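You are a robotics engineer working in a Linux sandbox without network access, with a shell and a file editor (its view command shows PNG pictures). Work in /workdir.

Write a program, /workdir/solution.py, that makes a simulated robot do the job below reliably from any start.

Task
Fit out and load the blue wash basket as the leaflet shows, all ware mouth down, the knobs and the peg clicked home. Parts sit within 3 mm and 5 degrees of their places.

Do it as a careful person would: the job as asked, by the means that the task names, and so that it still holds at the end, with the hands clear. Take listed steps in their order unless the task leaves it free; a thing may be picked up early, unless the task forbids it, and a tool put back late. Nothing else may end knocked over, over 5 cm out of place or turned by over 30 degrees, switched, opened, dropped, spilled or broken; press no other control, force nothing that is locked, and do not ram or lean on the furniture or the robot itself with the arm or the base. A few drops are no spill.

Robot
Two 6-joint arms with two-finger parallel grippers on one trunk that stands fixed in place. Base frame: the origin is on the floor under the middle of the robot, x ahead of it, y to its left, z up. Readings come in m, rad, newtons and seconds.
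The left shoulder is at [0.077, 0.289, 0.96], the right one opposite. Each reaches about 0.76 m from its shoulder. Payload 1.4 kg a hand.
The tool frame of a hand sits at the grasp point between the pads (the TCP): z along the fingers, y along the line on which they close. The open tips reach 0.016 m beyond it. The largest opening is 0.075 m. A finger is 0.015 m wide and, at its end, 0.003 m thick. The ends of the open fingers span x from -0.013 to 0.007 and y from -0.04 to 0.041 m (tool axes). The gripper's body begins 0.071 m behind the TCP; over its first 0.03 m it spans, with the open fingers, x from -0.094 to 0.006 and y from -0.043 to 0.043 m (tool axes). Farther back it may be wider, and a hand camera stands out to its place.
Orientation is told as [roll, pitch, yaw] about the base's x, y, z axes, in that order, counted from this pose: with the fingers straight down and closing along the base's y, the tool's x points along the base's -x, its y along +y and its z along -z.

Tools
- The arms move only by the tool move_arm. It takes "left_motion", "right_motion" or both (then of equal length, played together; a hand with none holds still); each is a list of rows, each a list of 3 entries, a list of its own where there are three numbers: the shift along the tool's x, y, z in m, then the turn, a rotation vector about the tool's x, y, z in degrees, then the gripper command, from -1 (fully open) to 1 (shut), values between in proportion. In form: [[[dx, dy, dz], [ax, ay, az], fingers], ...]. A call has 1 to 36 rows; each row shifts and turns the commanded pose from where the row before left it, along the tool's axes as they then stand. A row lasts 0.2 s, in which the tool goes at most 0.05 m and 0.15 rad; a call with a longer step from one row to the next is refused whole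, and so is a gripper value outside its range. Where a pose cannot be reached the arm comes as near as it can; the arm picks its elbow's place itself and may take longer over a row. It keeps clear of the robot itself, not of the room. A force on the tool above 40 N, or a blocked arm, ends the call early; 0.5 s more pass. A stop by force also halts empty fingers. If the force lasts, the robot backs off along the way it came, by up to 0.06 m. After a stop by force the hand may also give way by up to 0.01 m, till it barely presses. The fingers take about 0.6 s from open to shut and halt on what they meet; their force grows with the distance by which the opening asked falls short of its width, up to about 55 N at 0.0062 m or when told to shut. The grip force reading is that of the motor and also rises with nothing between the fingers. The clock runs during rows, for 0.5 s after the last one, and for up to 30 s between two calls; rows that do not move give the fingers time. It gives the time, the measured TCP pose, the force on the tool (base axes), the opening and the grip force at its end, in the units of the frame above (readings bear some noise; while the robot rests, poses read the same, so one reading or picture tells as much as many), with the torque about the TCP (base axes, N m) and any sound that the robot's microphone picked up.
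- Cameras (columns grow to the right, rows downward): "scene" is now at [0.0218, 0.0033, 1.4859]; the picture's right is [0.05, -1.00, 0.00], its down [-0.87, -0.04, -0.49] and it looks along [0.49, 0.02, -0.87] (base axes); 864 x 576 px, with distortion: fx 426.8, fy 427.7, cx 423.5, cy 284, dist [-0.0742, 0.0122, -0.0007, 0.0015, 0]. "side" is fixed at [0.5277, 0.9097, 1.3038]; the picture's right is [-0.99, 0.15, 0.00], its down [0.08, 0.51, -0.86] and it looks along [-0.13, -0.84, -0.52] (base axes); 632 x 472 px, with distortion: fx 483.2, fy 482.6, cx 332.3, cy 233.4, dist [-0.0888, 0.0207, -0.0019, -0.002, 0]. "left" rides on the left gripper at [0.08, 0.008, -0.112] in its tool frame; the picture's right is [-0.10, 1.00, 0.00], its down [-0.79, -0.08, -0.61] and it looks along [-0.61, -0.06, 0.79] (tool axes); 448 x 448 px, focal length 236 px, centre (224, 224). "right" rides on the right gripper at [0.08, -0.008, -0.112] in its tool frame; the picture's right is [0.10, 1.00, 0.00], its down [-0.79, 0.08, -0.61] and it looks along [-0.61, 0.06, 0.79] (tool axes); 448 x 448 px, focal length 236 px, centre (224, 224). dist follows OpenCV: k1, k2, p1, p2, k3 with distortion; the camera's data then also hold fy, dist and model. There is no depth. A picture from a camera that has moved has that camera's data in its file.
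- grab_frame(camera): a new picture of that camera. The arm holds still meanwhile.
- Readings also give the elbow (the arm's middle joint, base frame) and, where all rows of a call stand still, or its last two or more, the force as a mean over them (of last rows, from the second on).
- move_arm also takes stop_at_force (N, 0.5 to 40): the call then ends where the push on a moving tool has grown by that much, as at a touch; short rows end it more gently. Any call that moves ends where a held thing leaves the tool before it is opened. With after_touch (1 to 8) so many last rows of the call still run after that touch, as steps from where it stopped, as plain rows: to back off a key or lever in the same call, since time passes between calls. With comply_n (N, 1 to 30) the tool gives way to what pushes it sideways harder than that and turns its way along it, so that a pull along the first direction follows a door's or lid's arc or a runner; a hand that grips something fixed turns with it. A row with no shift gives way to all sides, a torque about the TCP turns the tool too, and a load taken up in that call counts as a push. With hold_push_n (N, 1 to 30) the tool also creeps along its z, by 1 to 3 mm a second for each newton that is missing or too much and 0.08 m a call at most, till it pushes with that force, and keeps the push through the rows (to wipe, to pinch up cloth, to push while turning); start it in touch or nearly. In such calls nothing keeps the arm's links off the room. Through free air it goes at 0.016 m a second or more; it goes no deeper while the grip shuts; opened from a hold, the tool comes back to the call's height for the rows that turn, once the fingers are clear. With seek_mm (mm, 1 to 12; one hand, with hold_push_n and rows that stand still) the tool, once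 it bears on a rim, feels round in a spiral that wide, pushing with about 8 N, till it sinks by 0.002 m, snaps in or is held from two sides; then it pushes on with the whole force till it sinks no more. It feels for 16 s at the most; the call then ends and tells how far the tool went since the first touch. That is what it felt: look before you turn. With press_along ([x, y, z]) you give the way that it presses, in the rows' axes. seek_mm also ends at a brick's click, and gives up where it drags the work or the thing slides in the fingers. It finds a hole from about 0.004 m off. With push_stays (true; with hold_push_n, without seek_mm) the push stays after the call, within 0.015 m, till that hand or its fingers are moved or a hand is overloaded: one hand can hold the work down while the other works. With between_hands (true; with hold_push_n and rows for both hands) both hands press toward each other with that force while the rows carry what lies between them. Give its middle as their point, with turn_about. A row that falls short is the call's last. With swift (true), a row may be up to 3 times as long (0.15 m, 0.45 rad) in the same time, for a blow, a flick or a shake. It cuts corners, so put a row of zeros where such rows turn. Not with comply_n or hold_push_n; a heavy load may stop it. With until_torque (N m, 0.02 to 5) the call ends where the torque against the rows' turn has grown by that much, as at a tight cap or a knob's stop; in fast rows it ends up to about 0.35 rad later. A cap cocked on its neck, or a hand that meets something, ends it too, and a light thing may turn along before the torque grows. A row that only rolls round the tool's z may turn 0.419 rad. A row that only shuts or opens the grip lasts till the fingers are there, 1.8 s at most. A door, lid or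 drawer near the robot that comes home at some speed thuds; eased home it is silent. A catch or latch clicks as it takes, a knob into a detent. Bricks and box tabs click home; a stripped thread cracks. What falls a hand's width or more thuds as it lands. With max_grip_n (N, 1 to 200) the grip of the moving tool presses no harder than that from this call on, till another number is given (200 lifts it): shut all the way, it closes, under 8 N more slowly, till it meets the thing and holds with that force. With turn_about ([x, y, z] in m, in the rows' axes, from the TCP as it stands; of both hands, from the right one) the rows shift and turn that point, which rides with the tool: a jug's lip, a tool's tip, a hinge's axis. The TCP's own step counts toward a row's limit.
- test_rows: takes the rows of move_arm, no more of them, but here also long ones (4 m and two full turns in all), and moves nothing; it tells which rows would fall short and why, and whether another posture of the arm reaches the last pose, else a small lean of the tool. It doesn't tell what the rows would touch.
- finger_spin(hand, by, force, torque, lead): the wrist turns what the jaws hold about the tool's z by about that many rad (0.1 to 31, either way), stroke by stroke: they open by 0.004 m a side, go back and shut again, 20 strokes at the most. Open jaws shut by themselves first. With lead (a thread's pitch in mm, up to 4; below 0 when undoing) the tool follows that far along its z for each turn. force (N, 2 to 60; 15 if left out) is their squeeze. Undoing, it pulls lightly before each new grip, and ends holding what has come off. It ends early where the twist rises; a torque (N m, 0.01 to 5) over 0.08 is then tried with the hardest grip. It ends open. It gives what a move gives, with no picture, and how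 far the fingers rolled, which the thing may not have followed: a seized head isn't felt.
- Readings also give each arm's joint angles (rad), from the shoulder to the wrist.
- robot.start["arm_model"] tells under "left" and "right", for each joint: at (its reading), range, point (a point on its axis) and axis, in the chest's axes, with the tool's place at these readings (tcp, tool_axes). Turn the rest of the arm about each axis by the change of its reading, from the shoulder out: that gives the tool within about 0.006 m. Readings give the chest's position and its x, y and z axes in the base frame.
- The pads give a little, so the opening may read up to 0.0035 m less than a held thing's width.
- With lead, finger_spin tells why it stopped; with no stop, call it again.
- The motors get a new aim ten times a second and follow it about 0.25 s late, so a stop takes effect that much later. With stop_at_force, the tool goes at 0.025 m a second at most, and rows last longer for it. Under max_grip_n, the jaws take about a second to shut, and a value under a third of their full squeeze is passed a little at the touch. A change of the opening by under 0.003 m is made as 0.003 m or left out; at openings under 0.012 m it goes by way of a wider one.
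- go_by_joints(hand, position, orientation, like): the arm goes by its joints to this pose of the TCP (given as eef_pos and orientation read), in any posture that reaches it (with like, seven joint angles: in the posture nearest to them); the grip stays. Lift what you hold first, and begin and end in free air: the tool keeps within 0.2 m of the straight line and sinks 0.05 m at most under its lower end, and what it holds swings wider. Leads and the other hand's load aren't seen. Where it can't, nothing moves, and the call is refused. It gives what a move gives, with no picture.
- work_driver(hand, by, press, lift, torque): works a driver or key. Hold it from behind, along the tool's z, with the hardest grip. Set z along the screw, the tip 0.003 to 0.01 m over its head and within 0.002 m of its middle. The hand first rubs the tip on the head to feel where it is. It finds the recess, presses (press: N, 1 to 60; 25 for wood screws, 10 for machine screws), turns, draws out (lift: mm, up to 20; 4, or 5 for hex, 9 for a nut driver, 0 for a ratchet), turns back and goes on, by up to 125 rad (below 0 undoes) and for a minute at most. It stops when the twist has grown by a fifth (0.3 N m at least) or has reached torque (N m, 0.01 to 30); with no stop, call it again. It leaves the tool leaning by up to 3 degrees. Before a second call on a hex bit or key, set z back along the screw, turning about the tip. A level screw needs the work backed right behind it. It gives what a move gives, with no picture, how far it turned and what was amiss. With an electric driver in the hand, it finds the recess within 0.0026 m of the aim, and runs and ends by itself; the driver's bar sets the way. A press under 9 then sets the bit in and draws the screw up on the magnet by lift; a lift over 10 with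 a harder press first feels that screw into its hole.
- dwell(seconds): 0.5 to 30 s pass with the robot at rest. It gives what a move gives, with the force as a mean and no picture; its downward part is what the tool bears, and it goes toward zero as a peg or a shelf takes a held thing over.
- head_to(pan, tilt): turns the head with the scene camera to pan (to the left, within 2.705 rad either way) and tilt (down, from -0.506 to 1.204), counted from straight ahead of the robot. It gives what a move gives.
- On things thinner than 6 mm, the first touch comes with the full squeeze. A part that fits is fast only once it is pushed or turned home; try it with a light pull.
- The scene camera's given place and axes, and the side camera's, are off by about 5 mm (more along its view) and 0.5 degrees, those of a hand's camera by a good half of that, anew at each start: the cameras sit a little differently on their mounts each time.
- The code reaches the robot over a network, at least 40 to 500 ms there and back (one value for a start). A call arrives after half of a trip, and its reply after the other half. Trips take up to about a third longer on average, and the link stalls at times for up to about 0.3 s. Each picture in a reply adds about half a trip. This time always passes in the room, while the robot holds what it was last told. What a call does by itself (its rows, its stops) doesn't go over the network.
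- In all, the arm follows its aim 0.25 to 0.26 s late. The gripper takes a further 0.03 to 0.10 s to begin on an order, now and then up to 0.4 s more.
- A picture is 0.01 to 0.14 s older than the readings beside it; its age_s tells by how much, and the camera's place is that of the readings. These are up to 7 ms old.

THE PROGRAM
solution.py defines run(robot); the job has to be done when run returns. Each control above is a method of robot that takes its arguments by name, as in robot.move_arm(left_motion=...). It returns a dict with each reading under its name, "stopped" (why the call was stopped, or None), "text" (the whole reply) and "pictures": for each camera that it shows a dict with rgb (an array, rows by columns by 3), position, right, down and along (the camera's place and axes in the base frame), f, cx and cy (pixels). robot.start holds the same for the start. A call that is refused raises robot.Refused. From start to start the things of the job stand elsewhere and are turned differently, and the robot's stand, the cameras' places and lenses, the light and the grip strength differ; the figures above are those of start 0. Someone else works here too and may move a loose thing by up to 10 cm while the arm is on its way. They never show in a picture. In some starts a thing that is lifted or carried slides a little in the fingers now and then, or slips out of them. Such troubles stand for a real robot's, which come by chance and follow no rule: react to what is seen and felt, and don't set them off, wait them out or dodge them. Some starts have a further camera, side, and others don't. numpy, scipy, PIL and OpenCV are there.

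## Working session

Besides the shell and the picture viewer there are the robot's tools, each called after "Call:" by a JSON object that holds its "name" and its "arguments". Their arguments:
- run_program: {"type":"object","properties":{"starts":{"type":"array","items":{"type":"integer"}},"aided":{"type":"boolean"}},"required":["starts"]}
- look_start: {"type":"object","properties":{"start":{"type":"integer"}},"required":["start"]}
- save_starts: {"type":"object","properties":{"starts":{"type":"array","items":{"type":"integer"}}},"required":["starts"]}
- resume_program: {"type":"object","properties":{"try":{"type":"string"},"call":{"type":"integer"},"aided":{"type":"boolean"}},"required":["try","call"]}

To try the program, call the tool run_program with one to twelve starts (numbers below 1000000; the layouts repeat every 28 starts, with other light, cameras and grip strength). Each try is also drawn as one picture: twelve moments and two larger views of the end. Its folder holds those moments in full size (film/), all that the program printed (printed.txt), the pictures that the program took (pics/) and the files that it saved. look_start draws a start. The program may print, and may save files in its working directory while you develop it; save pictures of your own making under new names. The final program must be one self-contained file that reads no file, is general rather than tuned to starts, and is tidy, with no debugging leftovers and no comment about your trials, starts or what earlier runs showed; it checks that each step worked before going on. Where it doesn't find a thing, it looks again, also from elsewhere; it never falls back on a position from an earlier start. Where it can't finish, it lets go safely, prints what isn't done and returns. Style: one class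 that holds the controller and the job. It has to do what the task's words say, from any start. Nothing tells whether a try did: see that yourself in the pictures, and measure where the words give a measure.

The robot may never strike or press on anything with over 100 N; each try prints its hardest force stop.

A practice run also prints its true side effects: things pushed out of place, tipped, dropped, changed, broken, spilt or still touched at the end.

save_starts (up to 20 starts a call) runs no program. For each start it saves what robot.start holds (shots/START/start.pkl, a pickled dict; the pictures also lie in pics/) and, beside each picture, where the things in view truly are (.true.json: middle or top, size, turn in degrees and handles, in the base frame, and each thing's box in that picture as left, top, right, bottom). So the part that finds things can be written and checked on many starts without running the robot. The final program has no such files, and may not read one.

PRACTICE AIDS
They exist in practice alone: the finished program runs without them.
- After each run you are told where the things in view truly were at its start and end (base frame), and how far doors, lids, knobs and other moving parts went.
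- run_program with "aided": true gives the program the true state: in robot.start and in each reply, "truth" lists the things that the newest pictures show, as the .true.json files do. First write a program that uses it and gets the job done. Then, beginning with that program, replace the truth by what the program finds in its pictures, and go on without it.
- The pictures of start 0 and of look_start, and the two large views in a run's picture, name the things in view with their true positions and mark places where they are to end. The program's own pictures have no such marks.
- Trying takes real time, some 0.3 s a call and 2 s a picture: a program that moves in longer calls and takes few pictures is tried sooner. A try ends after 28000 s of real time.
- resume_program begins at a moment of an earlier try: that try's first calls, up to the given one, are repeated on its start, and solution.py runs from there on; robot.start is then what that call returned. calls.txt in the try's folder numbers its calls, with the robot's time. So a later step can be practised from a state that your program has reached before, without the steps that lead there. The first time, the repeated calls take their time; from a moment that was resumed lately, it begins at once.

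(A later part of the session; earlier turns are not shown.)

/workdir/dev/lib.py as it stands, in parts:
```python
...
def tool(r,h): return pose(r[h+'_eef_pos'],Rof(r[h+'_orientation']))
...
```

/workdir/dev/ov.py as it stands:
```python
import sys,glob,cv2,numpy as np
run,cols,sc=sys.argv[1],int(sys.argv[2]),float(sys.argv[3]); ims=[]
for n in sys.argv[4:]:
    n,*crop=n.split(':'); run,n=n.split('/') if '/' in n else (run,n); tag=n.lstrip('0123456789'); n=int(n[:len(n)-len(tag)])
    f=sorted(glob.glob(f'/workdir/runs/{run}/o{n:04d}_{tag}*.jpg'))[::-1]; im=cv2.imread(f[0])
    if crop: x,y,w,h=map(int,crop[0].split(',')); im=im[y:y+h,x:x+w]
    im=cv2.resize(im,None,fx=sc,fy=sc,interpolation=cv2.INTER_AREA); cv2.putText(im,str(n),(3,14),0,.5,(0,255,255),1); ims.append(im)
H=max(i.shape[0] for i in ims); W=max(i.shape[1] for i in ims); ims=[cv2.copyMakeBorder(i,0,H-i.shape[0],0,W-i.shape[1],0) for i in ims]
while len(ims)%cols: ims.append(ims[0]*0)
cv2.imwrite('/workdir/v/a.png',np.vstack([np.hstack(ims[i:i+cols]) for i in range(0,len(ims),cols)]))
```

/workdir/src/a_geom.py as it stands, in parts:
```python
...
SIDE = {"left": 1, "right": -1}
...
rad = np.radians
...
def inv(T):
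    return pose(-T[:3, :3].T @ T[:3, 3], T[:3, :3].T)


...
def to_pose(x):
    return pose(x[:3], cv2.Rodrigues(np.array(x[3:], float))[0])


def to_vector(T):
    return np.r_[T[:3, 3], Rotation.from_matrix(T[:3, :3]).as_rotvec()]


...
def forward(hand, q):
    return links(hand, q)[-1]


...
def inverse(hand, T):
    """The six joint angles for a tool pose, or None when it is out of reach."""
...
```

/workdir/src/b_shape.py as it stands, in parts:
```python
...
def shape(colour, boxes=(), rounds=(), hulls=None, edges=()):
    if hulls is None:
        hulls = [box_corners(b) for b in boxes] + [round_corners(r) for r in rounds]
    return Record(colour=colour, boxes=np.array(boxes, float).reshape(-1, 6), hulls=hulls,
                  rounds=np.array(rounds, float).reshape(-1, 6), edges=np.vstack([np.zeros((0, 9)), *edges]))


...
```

View /workdir/v/a.png

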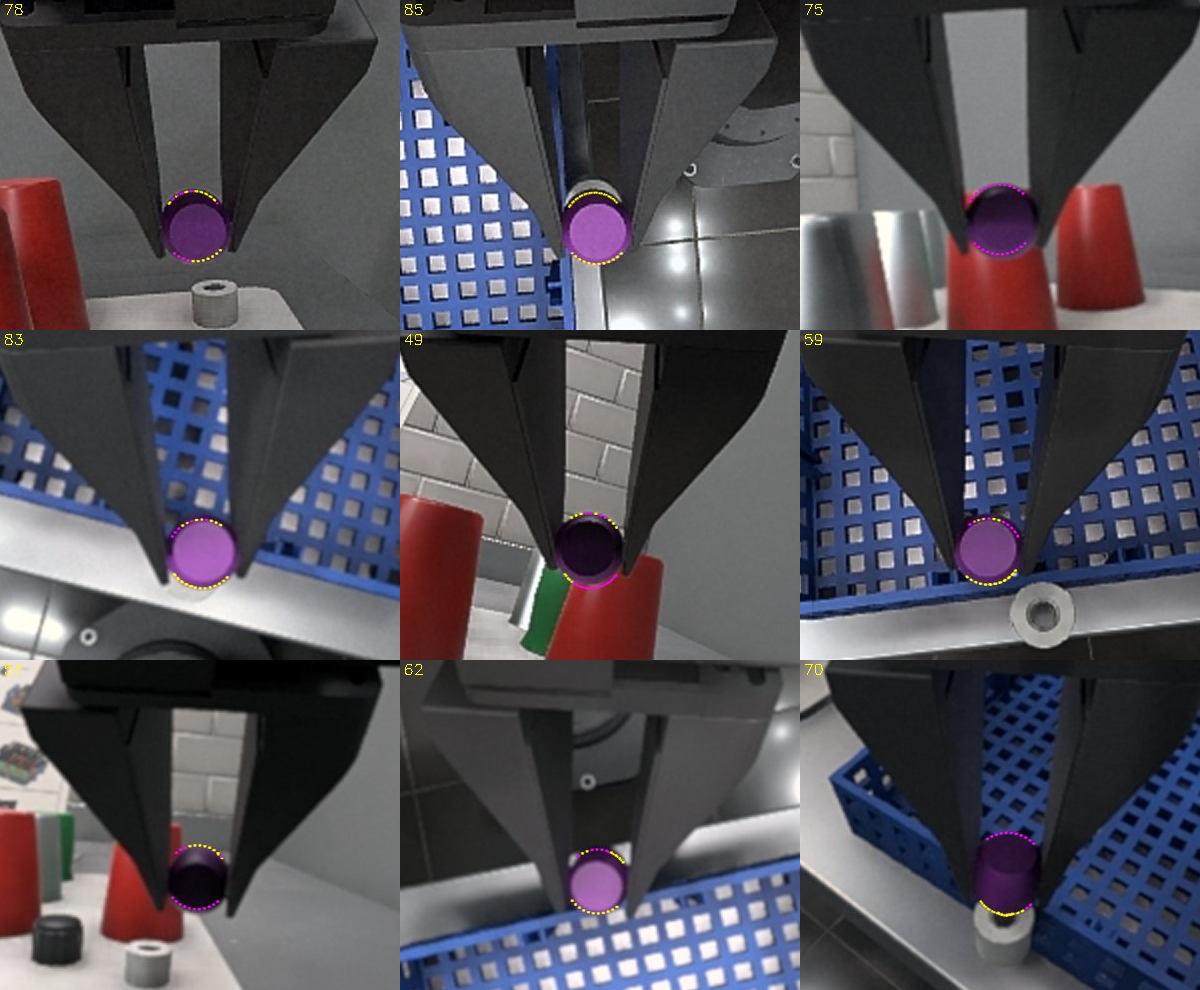

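```bash
cd /workdir && awk -F'|' '($1>=95 && $1<=120) || ($1>=321 && $1<=323)' runs/013_start29/dbg.txt | cut -c1-130; python3 - <<'E'
import pickle
L=pickle.load(open('runs/013_start37/log.pkl','rb'))
print([l for l in L[56][2]['text'].split('\n') if not l.startswith(('left','chest','head'))])
E
python3 dev/ov.py 013_start29 2 0.75 120Pl:0,0,896,500 120Pr:200,150,600,400 323Pl:0,0,896,500 323Pr:200,150,600,400
```

```text
95|220    P l lower left True 0.80 n86 s-0.5 [ 0.3 -1.6 -3.1][ 1.1 -0.8 -0. ]
95|220  pick True open 2.3 F 23
99|236    P l lower left True 0.88 n102 s0.5 [ 0.1  0.1 -0.3][ 0.2 -0.6 -0.2]
99|236    B l True 0.68 0.69 n707 [-1.8  0.   0.5][ 0.1 -0.1  0. ]
102|242    B r False 0.22 0.42 n185 [0. 0. 0.][-0.  0.  0.]
103|244     g True [-0.5 -1.3 -0. ][ 0.  -0.2 -0.2] z91.9 [-0.9  0.2  0.1]
104|245     g True [ 0.1 -1.  -0.5][-0.3 -0.1 -0.1] z91.4 [0.2 0.6 0.5]
105|246     g True [0.1 0.3 0.9][ 0.1 -0.  -0.1] z92.8 [-2.8  1.6 -0.7]
106|246    P l lower left True 0.82 n95 s0.3 [-0.   0.1 -0.1][ 0.1 -0.2 -0. ]
106|246    B l True 0.62 0.66 n629 [ 1.1  1.2 -0.2][-0.  -0.1  0.2]
107|248     g True [-1.   1.2 -4.4][0.  0.1 0. ] z84.7 [-0.3 -0.9  0.3]
108|250     g True [-1.   0.7 -0.3][0.1 0.1 0.2] z88.7 [-0.8  2.   0.4]
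109|251     g True [-0.6 -0.  -0.2][ 0.1  0.1 -0.1] z88.8 [-0.9  1.6 -0.1]
110|253     g True [-0.6  0.3 -1.1][ 0.2  0.1 -0.1] z74.9 [-0.8 -0.5  0. ]
111|253    P l lower left True 0.73 n94 s0.3 [-0.  -0.1 -0.1][ 0.  -0.2 -0. ]
111|253    B l True 0.64 0.71 n620 [0.4 0.1 0.2][-0.  -0.1  0. ]
113|256    B r False 0.24 0.42 n194 [ 0.  0. -0.][-0.  0. -0.]
114|259     g True [-0.6 -0.5  5.4][0.  0.1 0.2] z47.5 [-1.  -0.5  4.4]
117|263     g True [0.3 0.1 2. ][-0.1 -0.3 -0. ] z99.7 [ 2.1 -2.1  0.4]
117|263  put True
119|266    B r True 0.38 0.54 n283 [-4.1 -1.6 -0.6][-0.1 -0.   0.1]
120|266    B l True 0.60 0.68 n623 [ 3.7  2.5 -0.4][0. 0. 0.]
120|266    P r lower basket True 0.77 n91 s0.4 [ 0.2 -0.1  4.1][ 0.1  0.1 -0.1]
120|266    P l lower basket True 0.94 n258 s0.3 [-0.2 -0.1  0.1][0.1 0.7 0.2]
120|266 CHECK lower divider False [ 0.2 -0.   4.2] turn 0.8
120|266 PLAN lower divider [437   5 771] ax[  1   0 100] left tilt -0 w3 cost 1 -> place [437   5 766] ax[  0   0 100] t0
321|558     g True [-1.7  2.5 -0.4][ 0.1  0.1 -0. ] z92.8 [-0.4  0.  -0.7]
321|558  put True
322|558    B r True 0.32 0.49 n165 [ 0.5 -0.1 -0.1][-0.1 -0.  -0.1]
323|558    B l True 0.55 0.67 n507 [-0.4 -0.5  0.3][0.  0.  0.1]
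323|558    P r lower basket True 0.84 n70 s0.5 [ 1.6 -2.4  0.5][-0.6  0.1 -0.7]
323|558    P l lower basket True 0.94 n232 s0.3 [-2.4 -2.4  2.3][0.4 0.3 0.5]
323|558 CHECK lower divider False [ 4.8 -1.   2.8] turn 0.5
323|558 PLAN lower divider [364  -1 769] ax[  1   0 100] left tilt -0 w3 cost 0 -> place [365   4 766] ax[  0   0 100] t0
['clock: 156.6', 'right_eef_pos: [0.3635, 0.0231, 0.82]', 'right_orientation: [0.096, 0.47, -0.173]', 'right_wrist_force: [-0.1, 0.7, -0.1]', 'right_ft_torque: [-0.02, -0.04, 0.02]', 'right_grip_width: 0.0195', 'right_finger_force: 35.9', 'right_joint angles: [0.609, 1.269, 0.0, 0.62, 1.529, 1.176, 0.749]', 'right_elbow: [0.2829, -0.1439, 1.0389]', "right joints allow a turn about the tool's z of: [1.222, 0.0]"]
```

View /workdir/v/a.png

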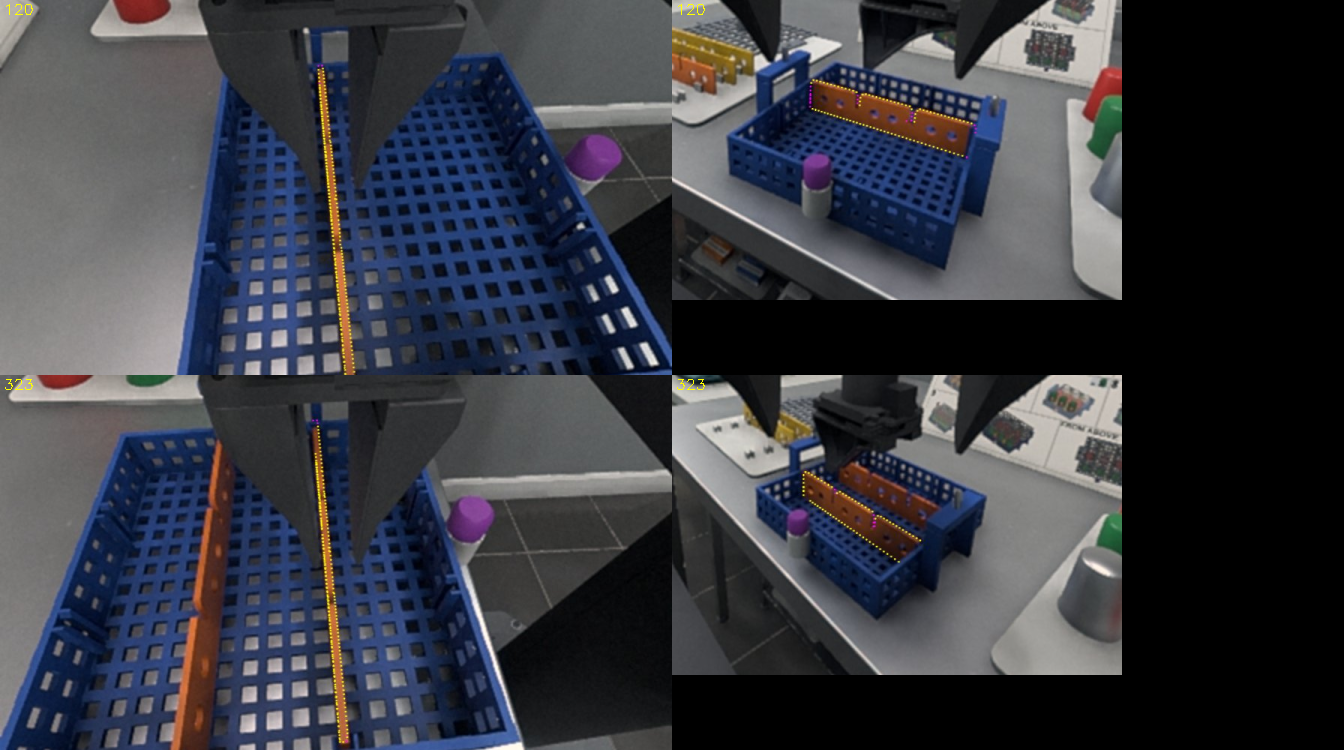

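```bash
cd /workdir && cat dev/lib.py | head -40; cat dev/rp.py; python3 dev/ov.py 013_start29 2 1.6 113Br:230,230,400,260 013_start36/102Bl:250,230,400,260
```

```text
import glob,pickle,os,sys,time
_f='/workdir/dev/_all%d.py'%(os.getpid()%4); _s=''.join(open(f).read() for f in sorted(glob.glob('/workdir/src/[a-z]_*.py'))); open(_f,'w').write(_s); exec(compile(_s,_f,'exec'),globals())
np.set_printoptions(precision=4,suppress=True,linewidth=200)
def Rof(o): return Rotation.from_euler('xyz',o).as_matrix()@FINGERS_DOWN
def tool(r,h): return pose(r[h+'_eef_pos'],Rof(r[h+'_orientation']))
def draw(view,uvs,sc=2,cols=((255,255,0),(0,255,255),(255,0,255)),crop=None,rot=True,rad_=12):
    im=cv2.resize(view.rgb.clip(0,255).astype(np.uint8),None,fx=sc,fy=sc,interpolation=cv2.INTER_CUBIC)
    for k,uv in enumerate(uvs):
        for p in np.clip(uv,-999,1999): cv2.circle(im,tuple(int(x) for x in np.round(((p+.5)*sc-.5)*16)),rad_,cols[k%len(cols)],-1,cv2.LINE_AA,4)
    if crop is not None: im=cv2.copyMakeBorder(im,400,400,400,400,0)[400+int(crop[1]*sc):400+int(crop[1]*sc)+int(crop[3]*sc),400+int(crop[0]*sc):400+int(crop[0]*sc)+int(crop[2]*sc)]
    elif view.rgb.shape[0]==448: im=im[:int(330*sc)]
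    return np.ascontiguousarray(im[::-1,::-1]) if rot and view.rgb.shape[0]==448 else im
def tile(ims,cols,out='/workdir/v/a.png',labels=None):
    H=max(i.shape[0] for i in ims); W=max(i.shape[1] for i in ims)
    ims=[cv2.copyMakeBorder(i,0,H-i.shape[0],0,W-i.shape[1],0) for i in ims]
    if labels is not None:
        for i,l in zip(ims,labels): cv2.putText(i,str(l),(3,13),0,.45,(0,255,255),1)
    while len(ims)%cols: ims.append(ims[0]*0)
    cv2.imwrite(out,np.vstack([np.hstack(ims[i:i+cols]) for i in range(0,len(ims),cols)])[...,::-1])
def loadviews():
    D=pickle.load(open('/workdir/dev/views.pkl','rb'))
    for s in D:
        for v in D[s][0]: v.rgb=v.rgb.astype(np.float32)
    return D
def truths(th,name): return [pose(t['centre'],rz(rad(t['yaw']))) for t in th if t['name']==name]
def ruled(v,T,ex,ey,a,b,res,o=(0,0,0),step=.01):
    A,B=np.meshgrid(np.arange(a[0],a[1],res),np.arange(b[1],b[0],-res)); P=np.array(o)+A[...,None]*np.array(ex)+B[...,None]*np.array(ey)
    uv=project(v,T,P).astype(np.float32); im=(255*(cv2.remap(v.rgb,uv[...,0],uv[...,1],cv2.INTER_CUBIC).clip(0,255)/255)**.7).astype(np.uint8)
    for x in np.arange(np.ceil(a[0]/step)*step,a[1],step):
        for y in np.arange(np.ceil(b[0]/step)*step,b[1],step):
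            cv2.circle(im,(int(round((x-a[0])/res)),int(round((b[1]-y)/res))),1 if abs(x)>1e-6 and abs(y)>1e-6 else 2,(0,255,255),-1)
    return im
"""offline replay: rp.py run-dir [last call]"""
import sys,os,pickle,cv2
run=sys.argv[1]; L=pickle.load(open(f'/workdir/runs/{run}/log.pkl','rb')); last=int(sys.argv[2]) if len(sys.argv)>2 else 1e9
class End(Exception): pass
class Replay:
    Refused=End; start=L[0][2]; i=0
    def __getattr__(s,name):
        def call(**kw):
            s.i+=1
            if s.i>=len(L) or s.i>last or L[s.i][0]!=name: raise End('at %d wanted %s'%(s.i,name))
            r=dict(L[s.i][2]); r['pictures']={c:{k:(cv2.imdecode(v,1) if k=='rgb' else v) for k,v in p.items()} for c,p in r['pictures'].items()}; return r
        return call
if __name__=='__main__':
    G={'_SAVE':False}; exec(compile(open('/workdir/solution.py').read(),'/workdir/solution.py','exec'),G); G['run'](Replay())
```

View /workdir/v/a.png

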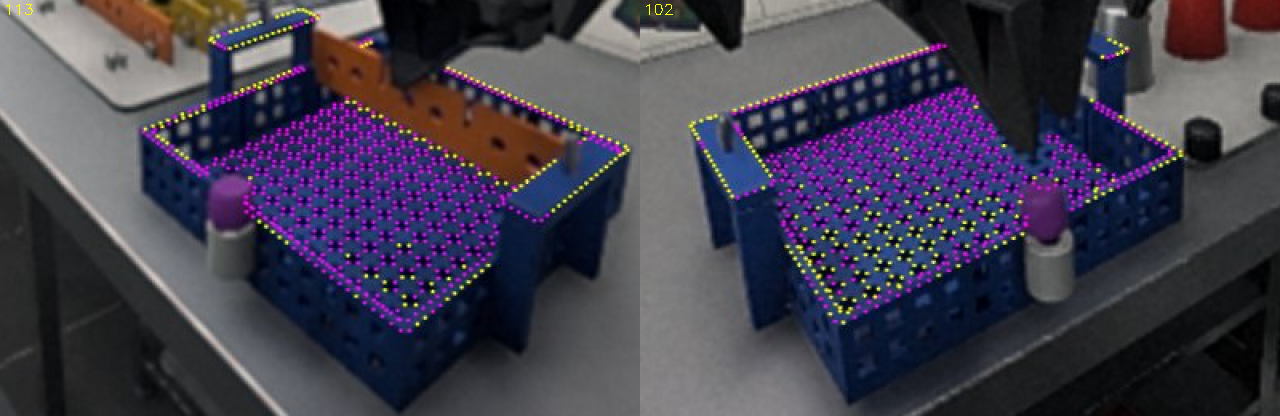

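```bash
cd /workdir && cat > dev/k1.py <<'E'
exec(open('/workdir/dev/lib.py').read())
X=[]
for f in glob.glob('runs/013_*/log.pkl'):
    L=pickle.load(open(f,'rb')); cmd={h:tool(L[0][2],h) for h in SIDE}
    for name,kw,r in L[1:]:
        if name!='move_arm': continue
        for h in SIDE:
            for s,a,g in kw.get(h+'_motion',[]): cmd[h]=cmd[h]@to_pose(np.r_[s,rad(a)])
            F=np.array(r[h+'_wrist_force']); M=np.array(r[h+'_ft_torque'])
            if h+'_motion' in kw and np.linalg.norm(F)>3:
                q=inverse(h,tool(r,h)); qc=inverse(h,cmd[h]); T=forward(h,q)
                J=np.array([np.kron(np.eye(2),T[:3,:3])@to_vector(inv(T)@forward(h,q+1e-5*e))/1e-5 for e in np.eye(6)])
                X.append(np.r_[qc-q,-J@np.r_[F,M],np.linalg.norm(F)])
X=np.array(X); print(len(X))
for j in range(6):
    A=np.c_[X[:,6+j],np.sign(X[:,j])]; c=np.linalg.lstsq(A,X[:,j],rcond=None)[0]
    print(j,'K %.1f'%(1/c[0]),'fric deg %.2f'%np.degrees(c[1]),'res deg %.2f'%np.degrees((A@c-X[:,j]).std()),'range',np.degrees(X[:,j].min()).round(1),np.degrees(X[:,j].max()).round(1),'tau',X[:,6+j].min().round(2),X[:,6+j].max().round(2))
E
OMP_NUM_THREADS=1 python3 dev/k1.py
```

```text
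110
0 K 150.2 fric deg 0.22 res deg 0.17 range -0.9 1.3 tau -1.34 2.13
1 K 84.5 fric deg 0.45 res deg 0.60 range -1.0 7.0 tau -0.88 9.07
2 K 124.4 fric deg 0.59 res deg 0.55 range -2.2 3.4 tau -0.98 4.61
3 K 14.2 fric deg 0.83 res deg 1.29 range -11.3 1.4 tau -2.24 0.78
4 K 17.0 fric deg 0.25 res deg 0.51 range -2.4 5.7 tau -0.63 1.07
5 K 158.9 fric deg 0.35 res deg 0.19 range -0.7 0.9 tau -0.13 0.16
```

```bash
cd /workdir && cat > dev/k2.py <<'E'
exec(open('/workdir/dev/lib.py').read())
np.set_printoptions(precision=2)
for f,a,b in (('29',73,79),('30',87,93),('32',87,93),('36',92,98)):
    L=pickle.load(open(f'runs/013_start{f}/log.pkl','rb')); cmd={h:tool(L[0][2],h) for h in SIDE}
    for n,(name,kw,r) in enumerate(L):
        if name!='move_arm': continue
        for h in SIDE:
            for s,a_,g in kw.get(h+'_motion',[]): cmd[h]=cmd[h]@to_pose(np.r_[s,rad(a_)])
            F=np.array(r[h+'_wrist_force']); M=np.array(r[h+'_ft_torque'])
            if h+'_motion' in kw and a<=n<=b and (n-a)%2==0:
                q=inverse(h,tool(r,h)); qc=inverse(h,cmd[h]); T=forward(h,q)
                J=np.array([np.kron(np.eye(2),T[:3,:3])@to_vector(inv(T)@forward(h,q+1e-5*e))/1e-5 for e in np.eye(6)])
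                print(f,n,'dq',np.degrees(qc-q),'tau',-J@np.r_[F,M],'Fz',F[2],'M',M)
E
OMP_NUM_THREADS=1 python3 dev/k2.py
```

```text
29 73 dq [-0.11  0.75  1.16 -0.71 -0.27  0.13] tau [ 0.03  0.9   0.82  0.22  0.05 -0.02] Fz 1.9 M [0.   0.01 0.  ]
29 75 dq [-0.06  2.3   1.62 -2.35 -0.06  0.29] tau [ 0.04  3.25  1.56 -0.56  0.14 -0.  ] Fz 8.9 M [ 0.   -0.03  0.  ]
29 77 dq [ 0.28  4.29  2.4  -5.04  0.41  0.24] tau [ 0.23  5.25  2.1  -1.32  0.13  0.01] Fz 15.0 M [-0.01 -0.08 -0.03]
29 79 dq [ 0.19  5.92  3.05 -7.6   0.48 -0.15] tau [ 0.1   8.08  3.25 -1.88  0.27  0.  ] Fz 22.7 M [ 0.1  -0.26 -0.03]
30 87 dq [ 0.11  1.02  0.14 -0.41  0.39  0.49] tau [-0.03  0.57  0.29 -0.07  0.   -0.01] Fz 1.5 M [-0.17  0.02  0.03]
30 89 dq [-0.31  2.58  1.2  -3.65 -0.5  -0.62] tau [-0.75  3.28  1.08 -0.8   0.   -0.05] Fz 9.5 M [-0.95 -0.06 -0.13]
30 91 dq [-0.66  4.55  1.83 -7.09 -1.34 -0.68] tau [-0.86  6.11  2.   -1.54 -0.36 -0.08] Fz 17.7 M [-1.64 -0.13 -0.21]
30 93 dq [ -0.87   6.46   2.41 -10.97  -2.1   -0.62] tau [-1.34  8.56  2.75 -2.24 -0.5  -0.07] Fz 24.8 M [-2.31 -0.13 -0.35]
32 87 dq [-0.27  1.06 -0.16 -0.09 -0.45 -0.27] tau [ 0.11  0.22  0.05 -0.11  0.01 -0.01] Fz 0.8 M [0.02 0.01 0.01]
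32 89 dq [ 0.36  2.26  0.54 -2.82  1.36  0.34] tau [ 0.11  1.93  0.53 -0.81  0.45  0.03] Fz 6.5 M [ 0.02 -0.01 -0.01]
32 91 dq [ 0.76  3.44  1.46 -6.48  3.19 -0.15] tau [ 1.27  4.53  1.99 -1.18  0.82 -0.01] Fz 13.7 M [ 0.03 -0.07  0.04]
32 93 dq [  0.98   3.85   1.62 -11.3    5.67   0.24] tau [ 0.96  4.75  1.35 -2.01  1.07  0.08] Fz 16.0 M [ 0.02  0.03 -0.01]
36 92 dq [-0.25  1.82 -0.29 -0.35 -0.53  0.54] tau [-0.08  2.63  1.48  0.14  0.13 -0.06] Fz 5.3 M [-0.01  0.01 -0.02]
36 94 dq [ 0.24  3.04  1.15 -2.45  0.31  0.22] tau [ 0.26  4.27  2.06 -0.28  0.08 -0.  ] Fz 9.3 M [-0.06  0.04 -0.02]
36 96 dq [ 0.2   5.04  1.25 -4.18  0.36  0.2 ] tau [ 0.78  6.25  2.64 -0.86 -0.11  0.13] Fz 14.1 M [-0.04 -0.07  0.01]
36 98 dq [ 0.14  6.71  2.36 -6.85  0.34 -0.1 ] tau [ 0.19  8.86  3.66 -1.34  0.22  0.05] Fz 20.2 M [-0.06 -0.03 -0.04]
```

```bash
cd /workdir && ls runs/013_start30/film | tr '\n' ' '; grep -n '' runs/013_start30/calls.txt | sed -n '90,96p' | cut -c1-100; python3 - <<'E'
import pickle
L=pickle.load(open('runs/013_start30/log.pkl','rb'))
print([l for l in L[93][2]['text'].split('\n') if l.startswith(('left','right_eef','right_ori','right_wr'))])
E
```

```text
00_0s.png 01_22s.png 02_40s.png 03_65s.png 04_85s.png 05_123s.png 06_143s.png 07_181s.png 08_219s.png 09_256s.png 10_260s.png 11_296s.png 90:90 222.3 s move_arm
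91:91 224.4 s move_arm
92:92 226.6 s move_arm
93:93 229.2 s move_arm
94:94 230.4 s move_arm
95:95 231.4 s move_arm
96:96 233.4 s move_arm
['left_eef_pos: [0.3271, 0.1343, 0.8095]', 'left_orientation: [0.0, 0.805, -1.604]', 'left_wrist_force: [-3.7, -1.4, 24.8]', 'left_ft_torque: [-2.31, -0.13, -0.35]', 'left_grip_width: 0.0197', 'left_finger_force: 32.6', 'left_joint angles: [0.878, 1.04, 0.0, 1.368, 1.393, 2.068, -0.552]', 'left_elbow: [0.218, 0.109, 1.094]', 'right_eef_pos: [0.1981, -0.1078, 1.0435]', 'right_orientation: [-0.073, -0.66, 0.978]', 'right_wrist_force: [0.4, -0.9, 0.5]', "left joints allow a turn about the tool's z of: [1.396, -2.618]"]
```

```bash
cd /workdir && python3 -c "
import cv2
im=cv2.imread('runs/013_start30/film/08_219s.png'); print(im.shape); cv2.imwrite('v/a.png',cv2.resize(im,None,fx=min(1,900/im.shape[1]),fy=min(1,900/im.shape[1]),interpolation=cv2.INTER_AREA))"
```

```text
(400, 640, 3)
```

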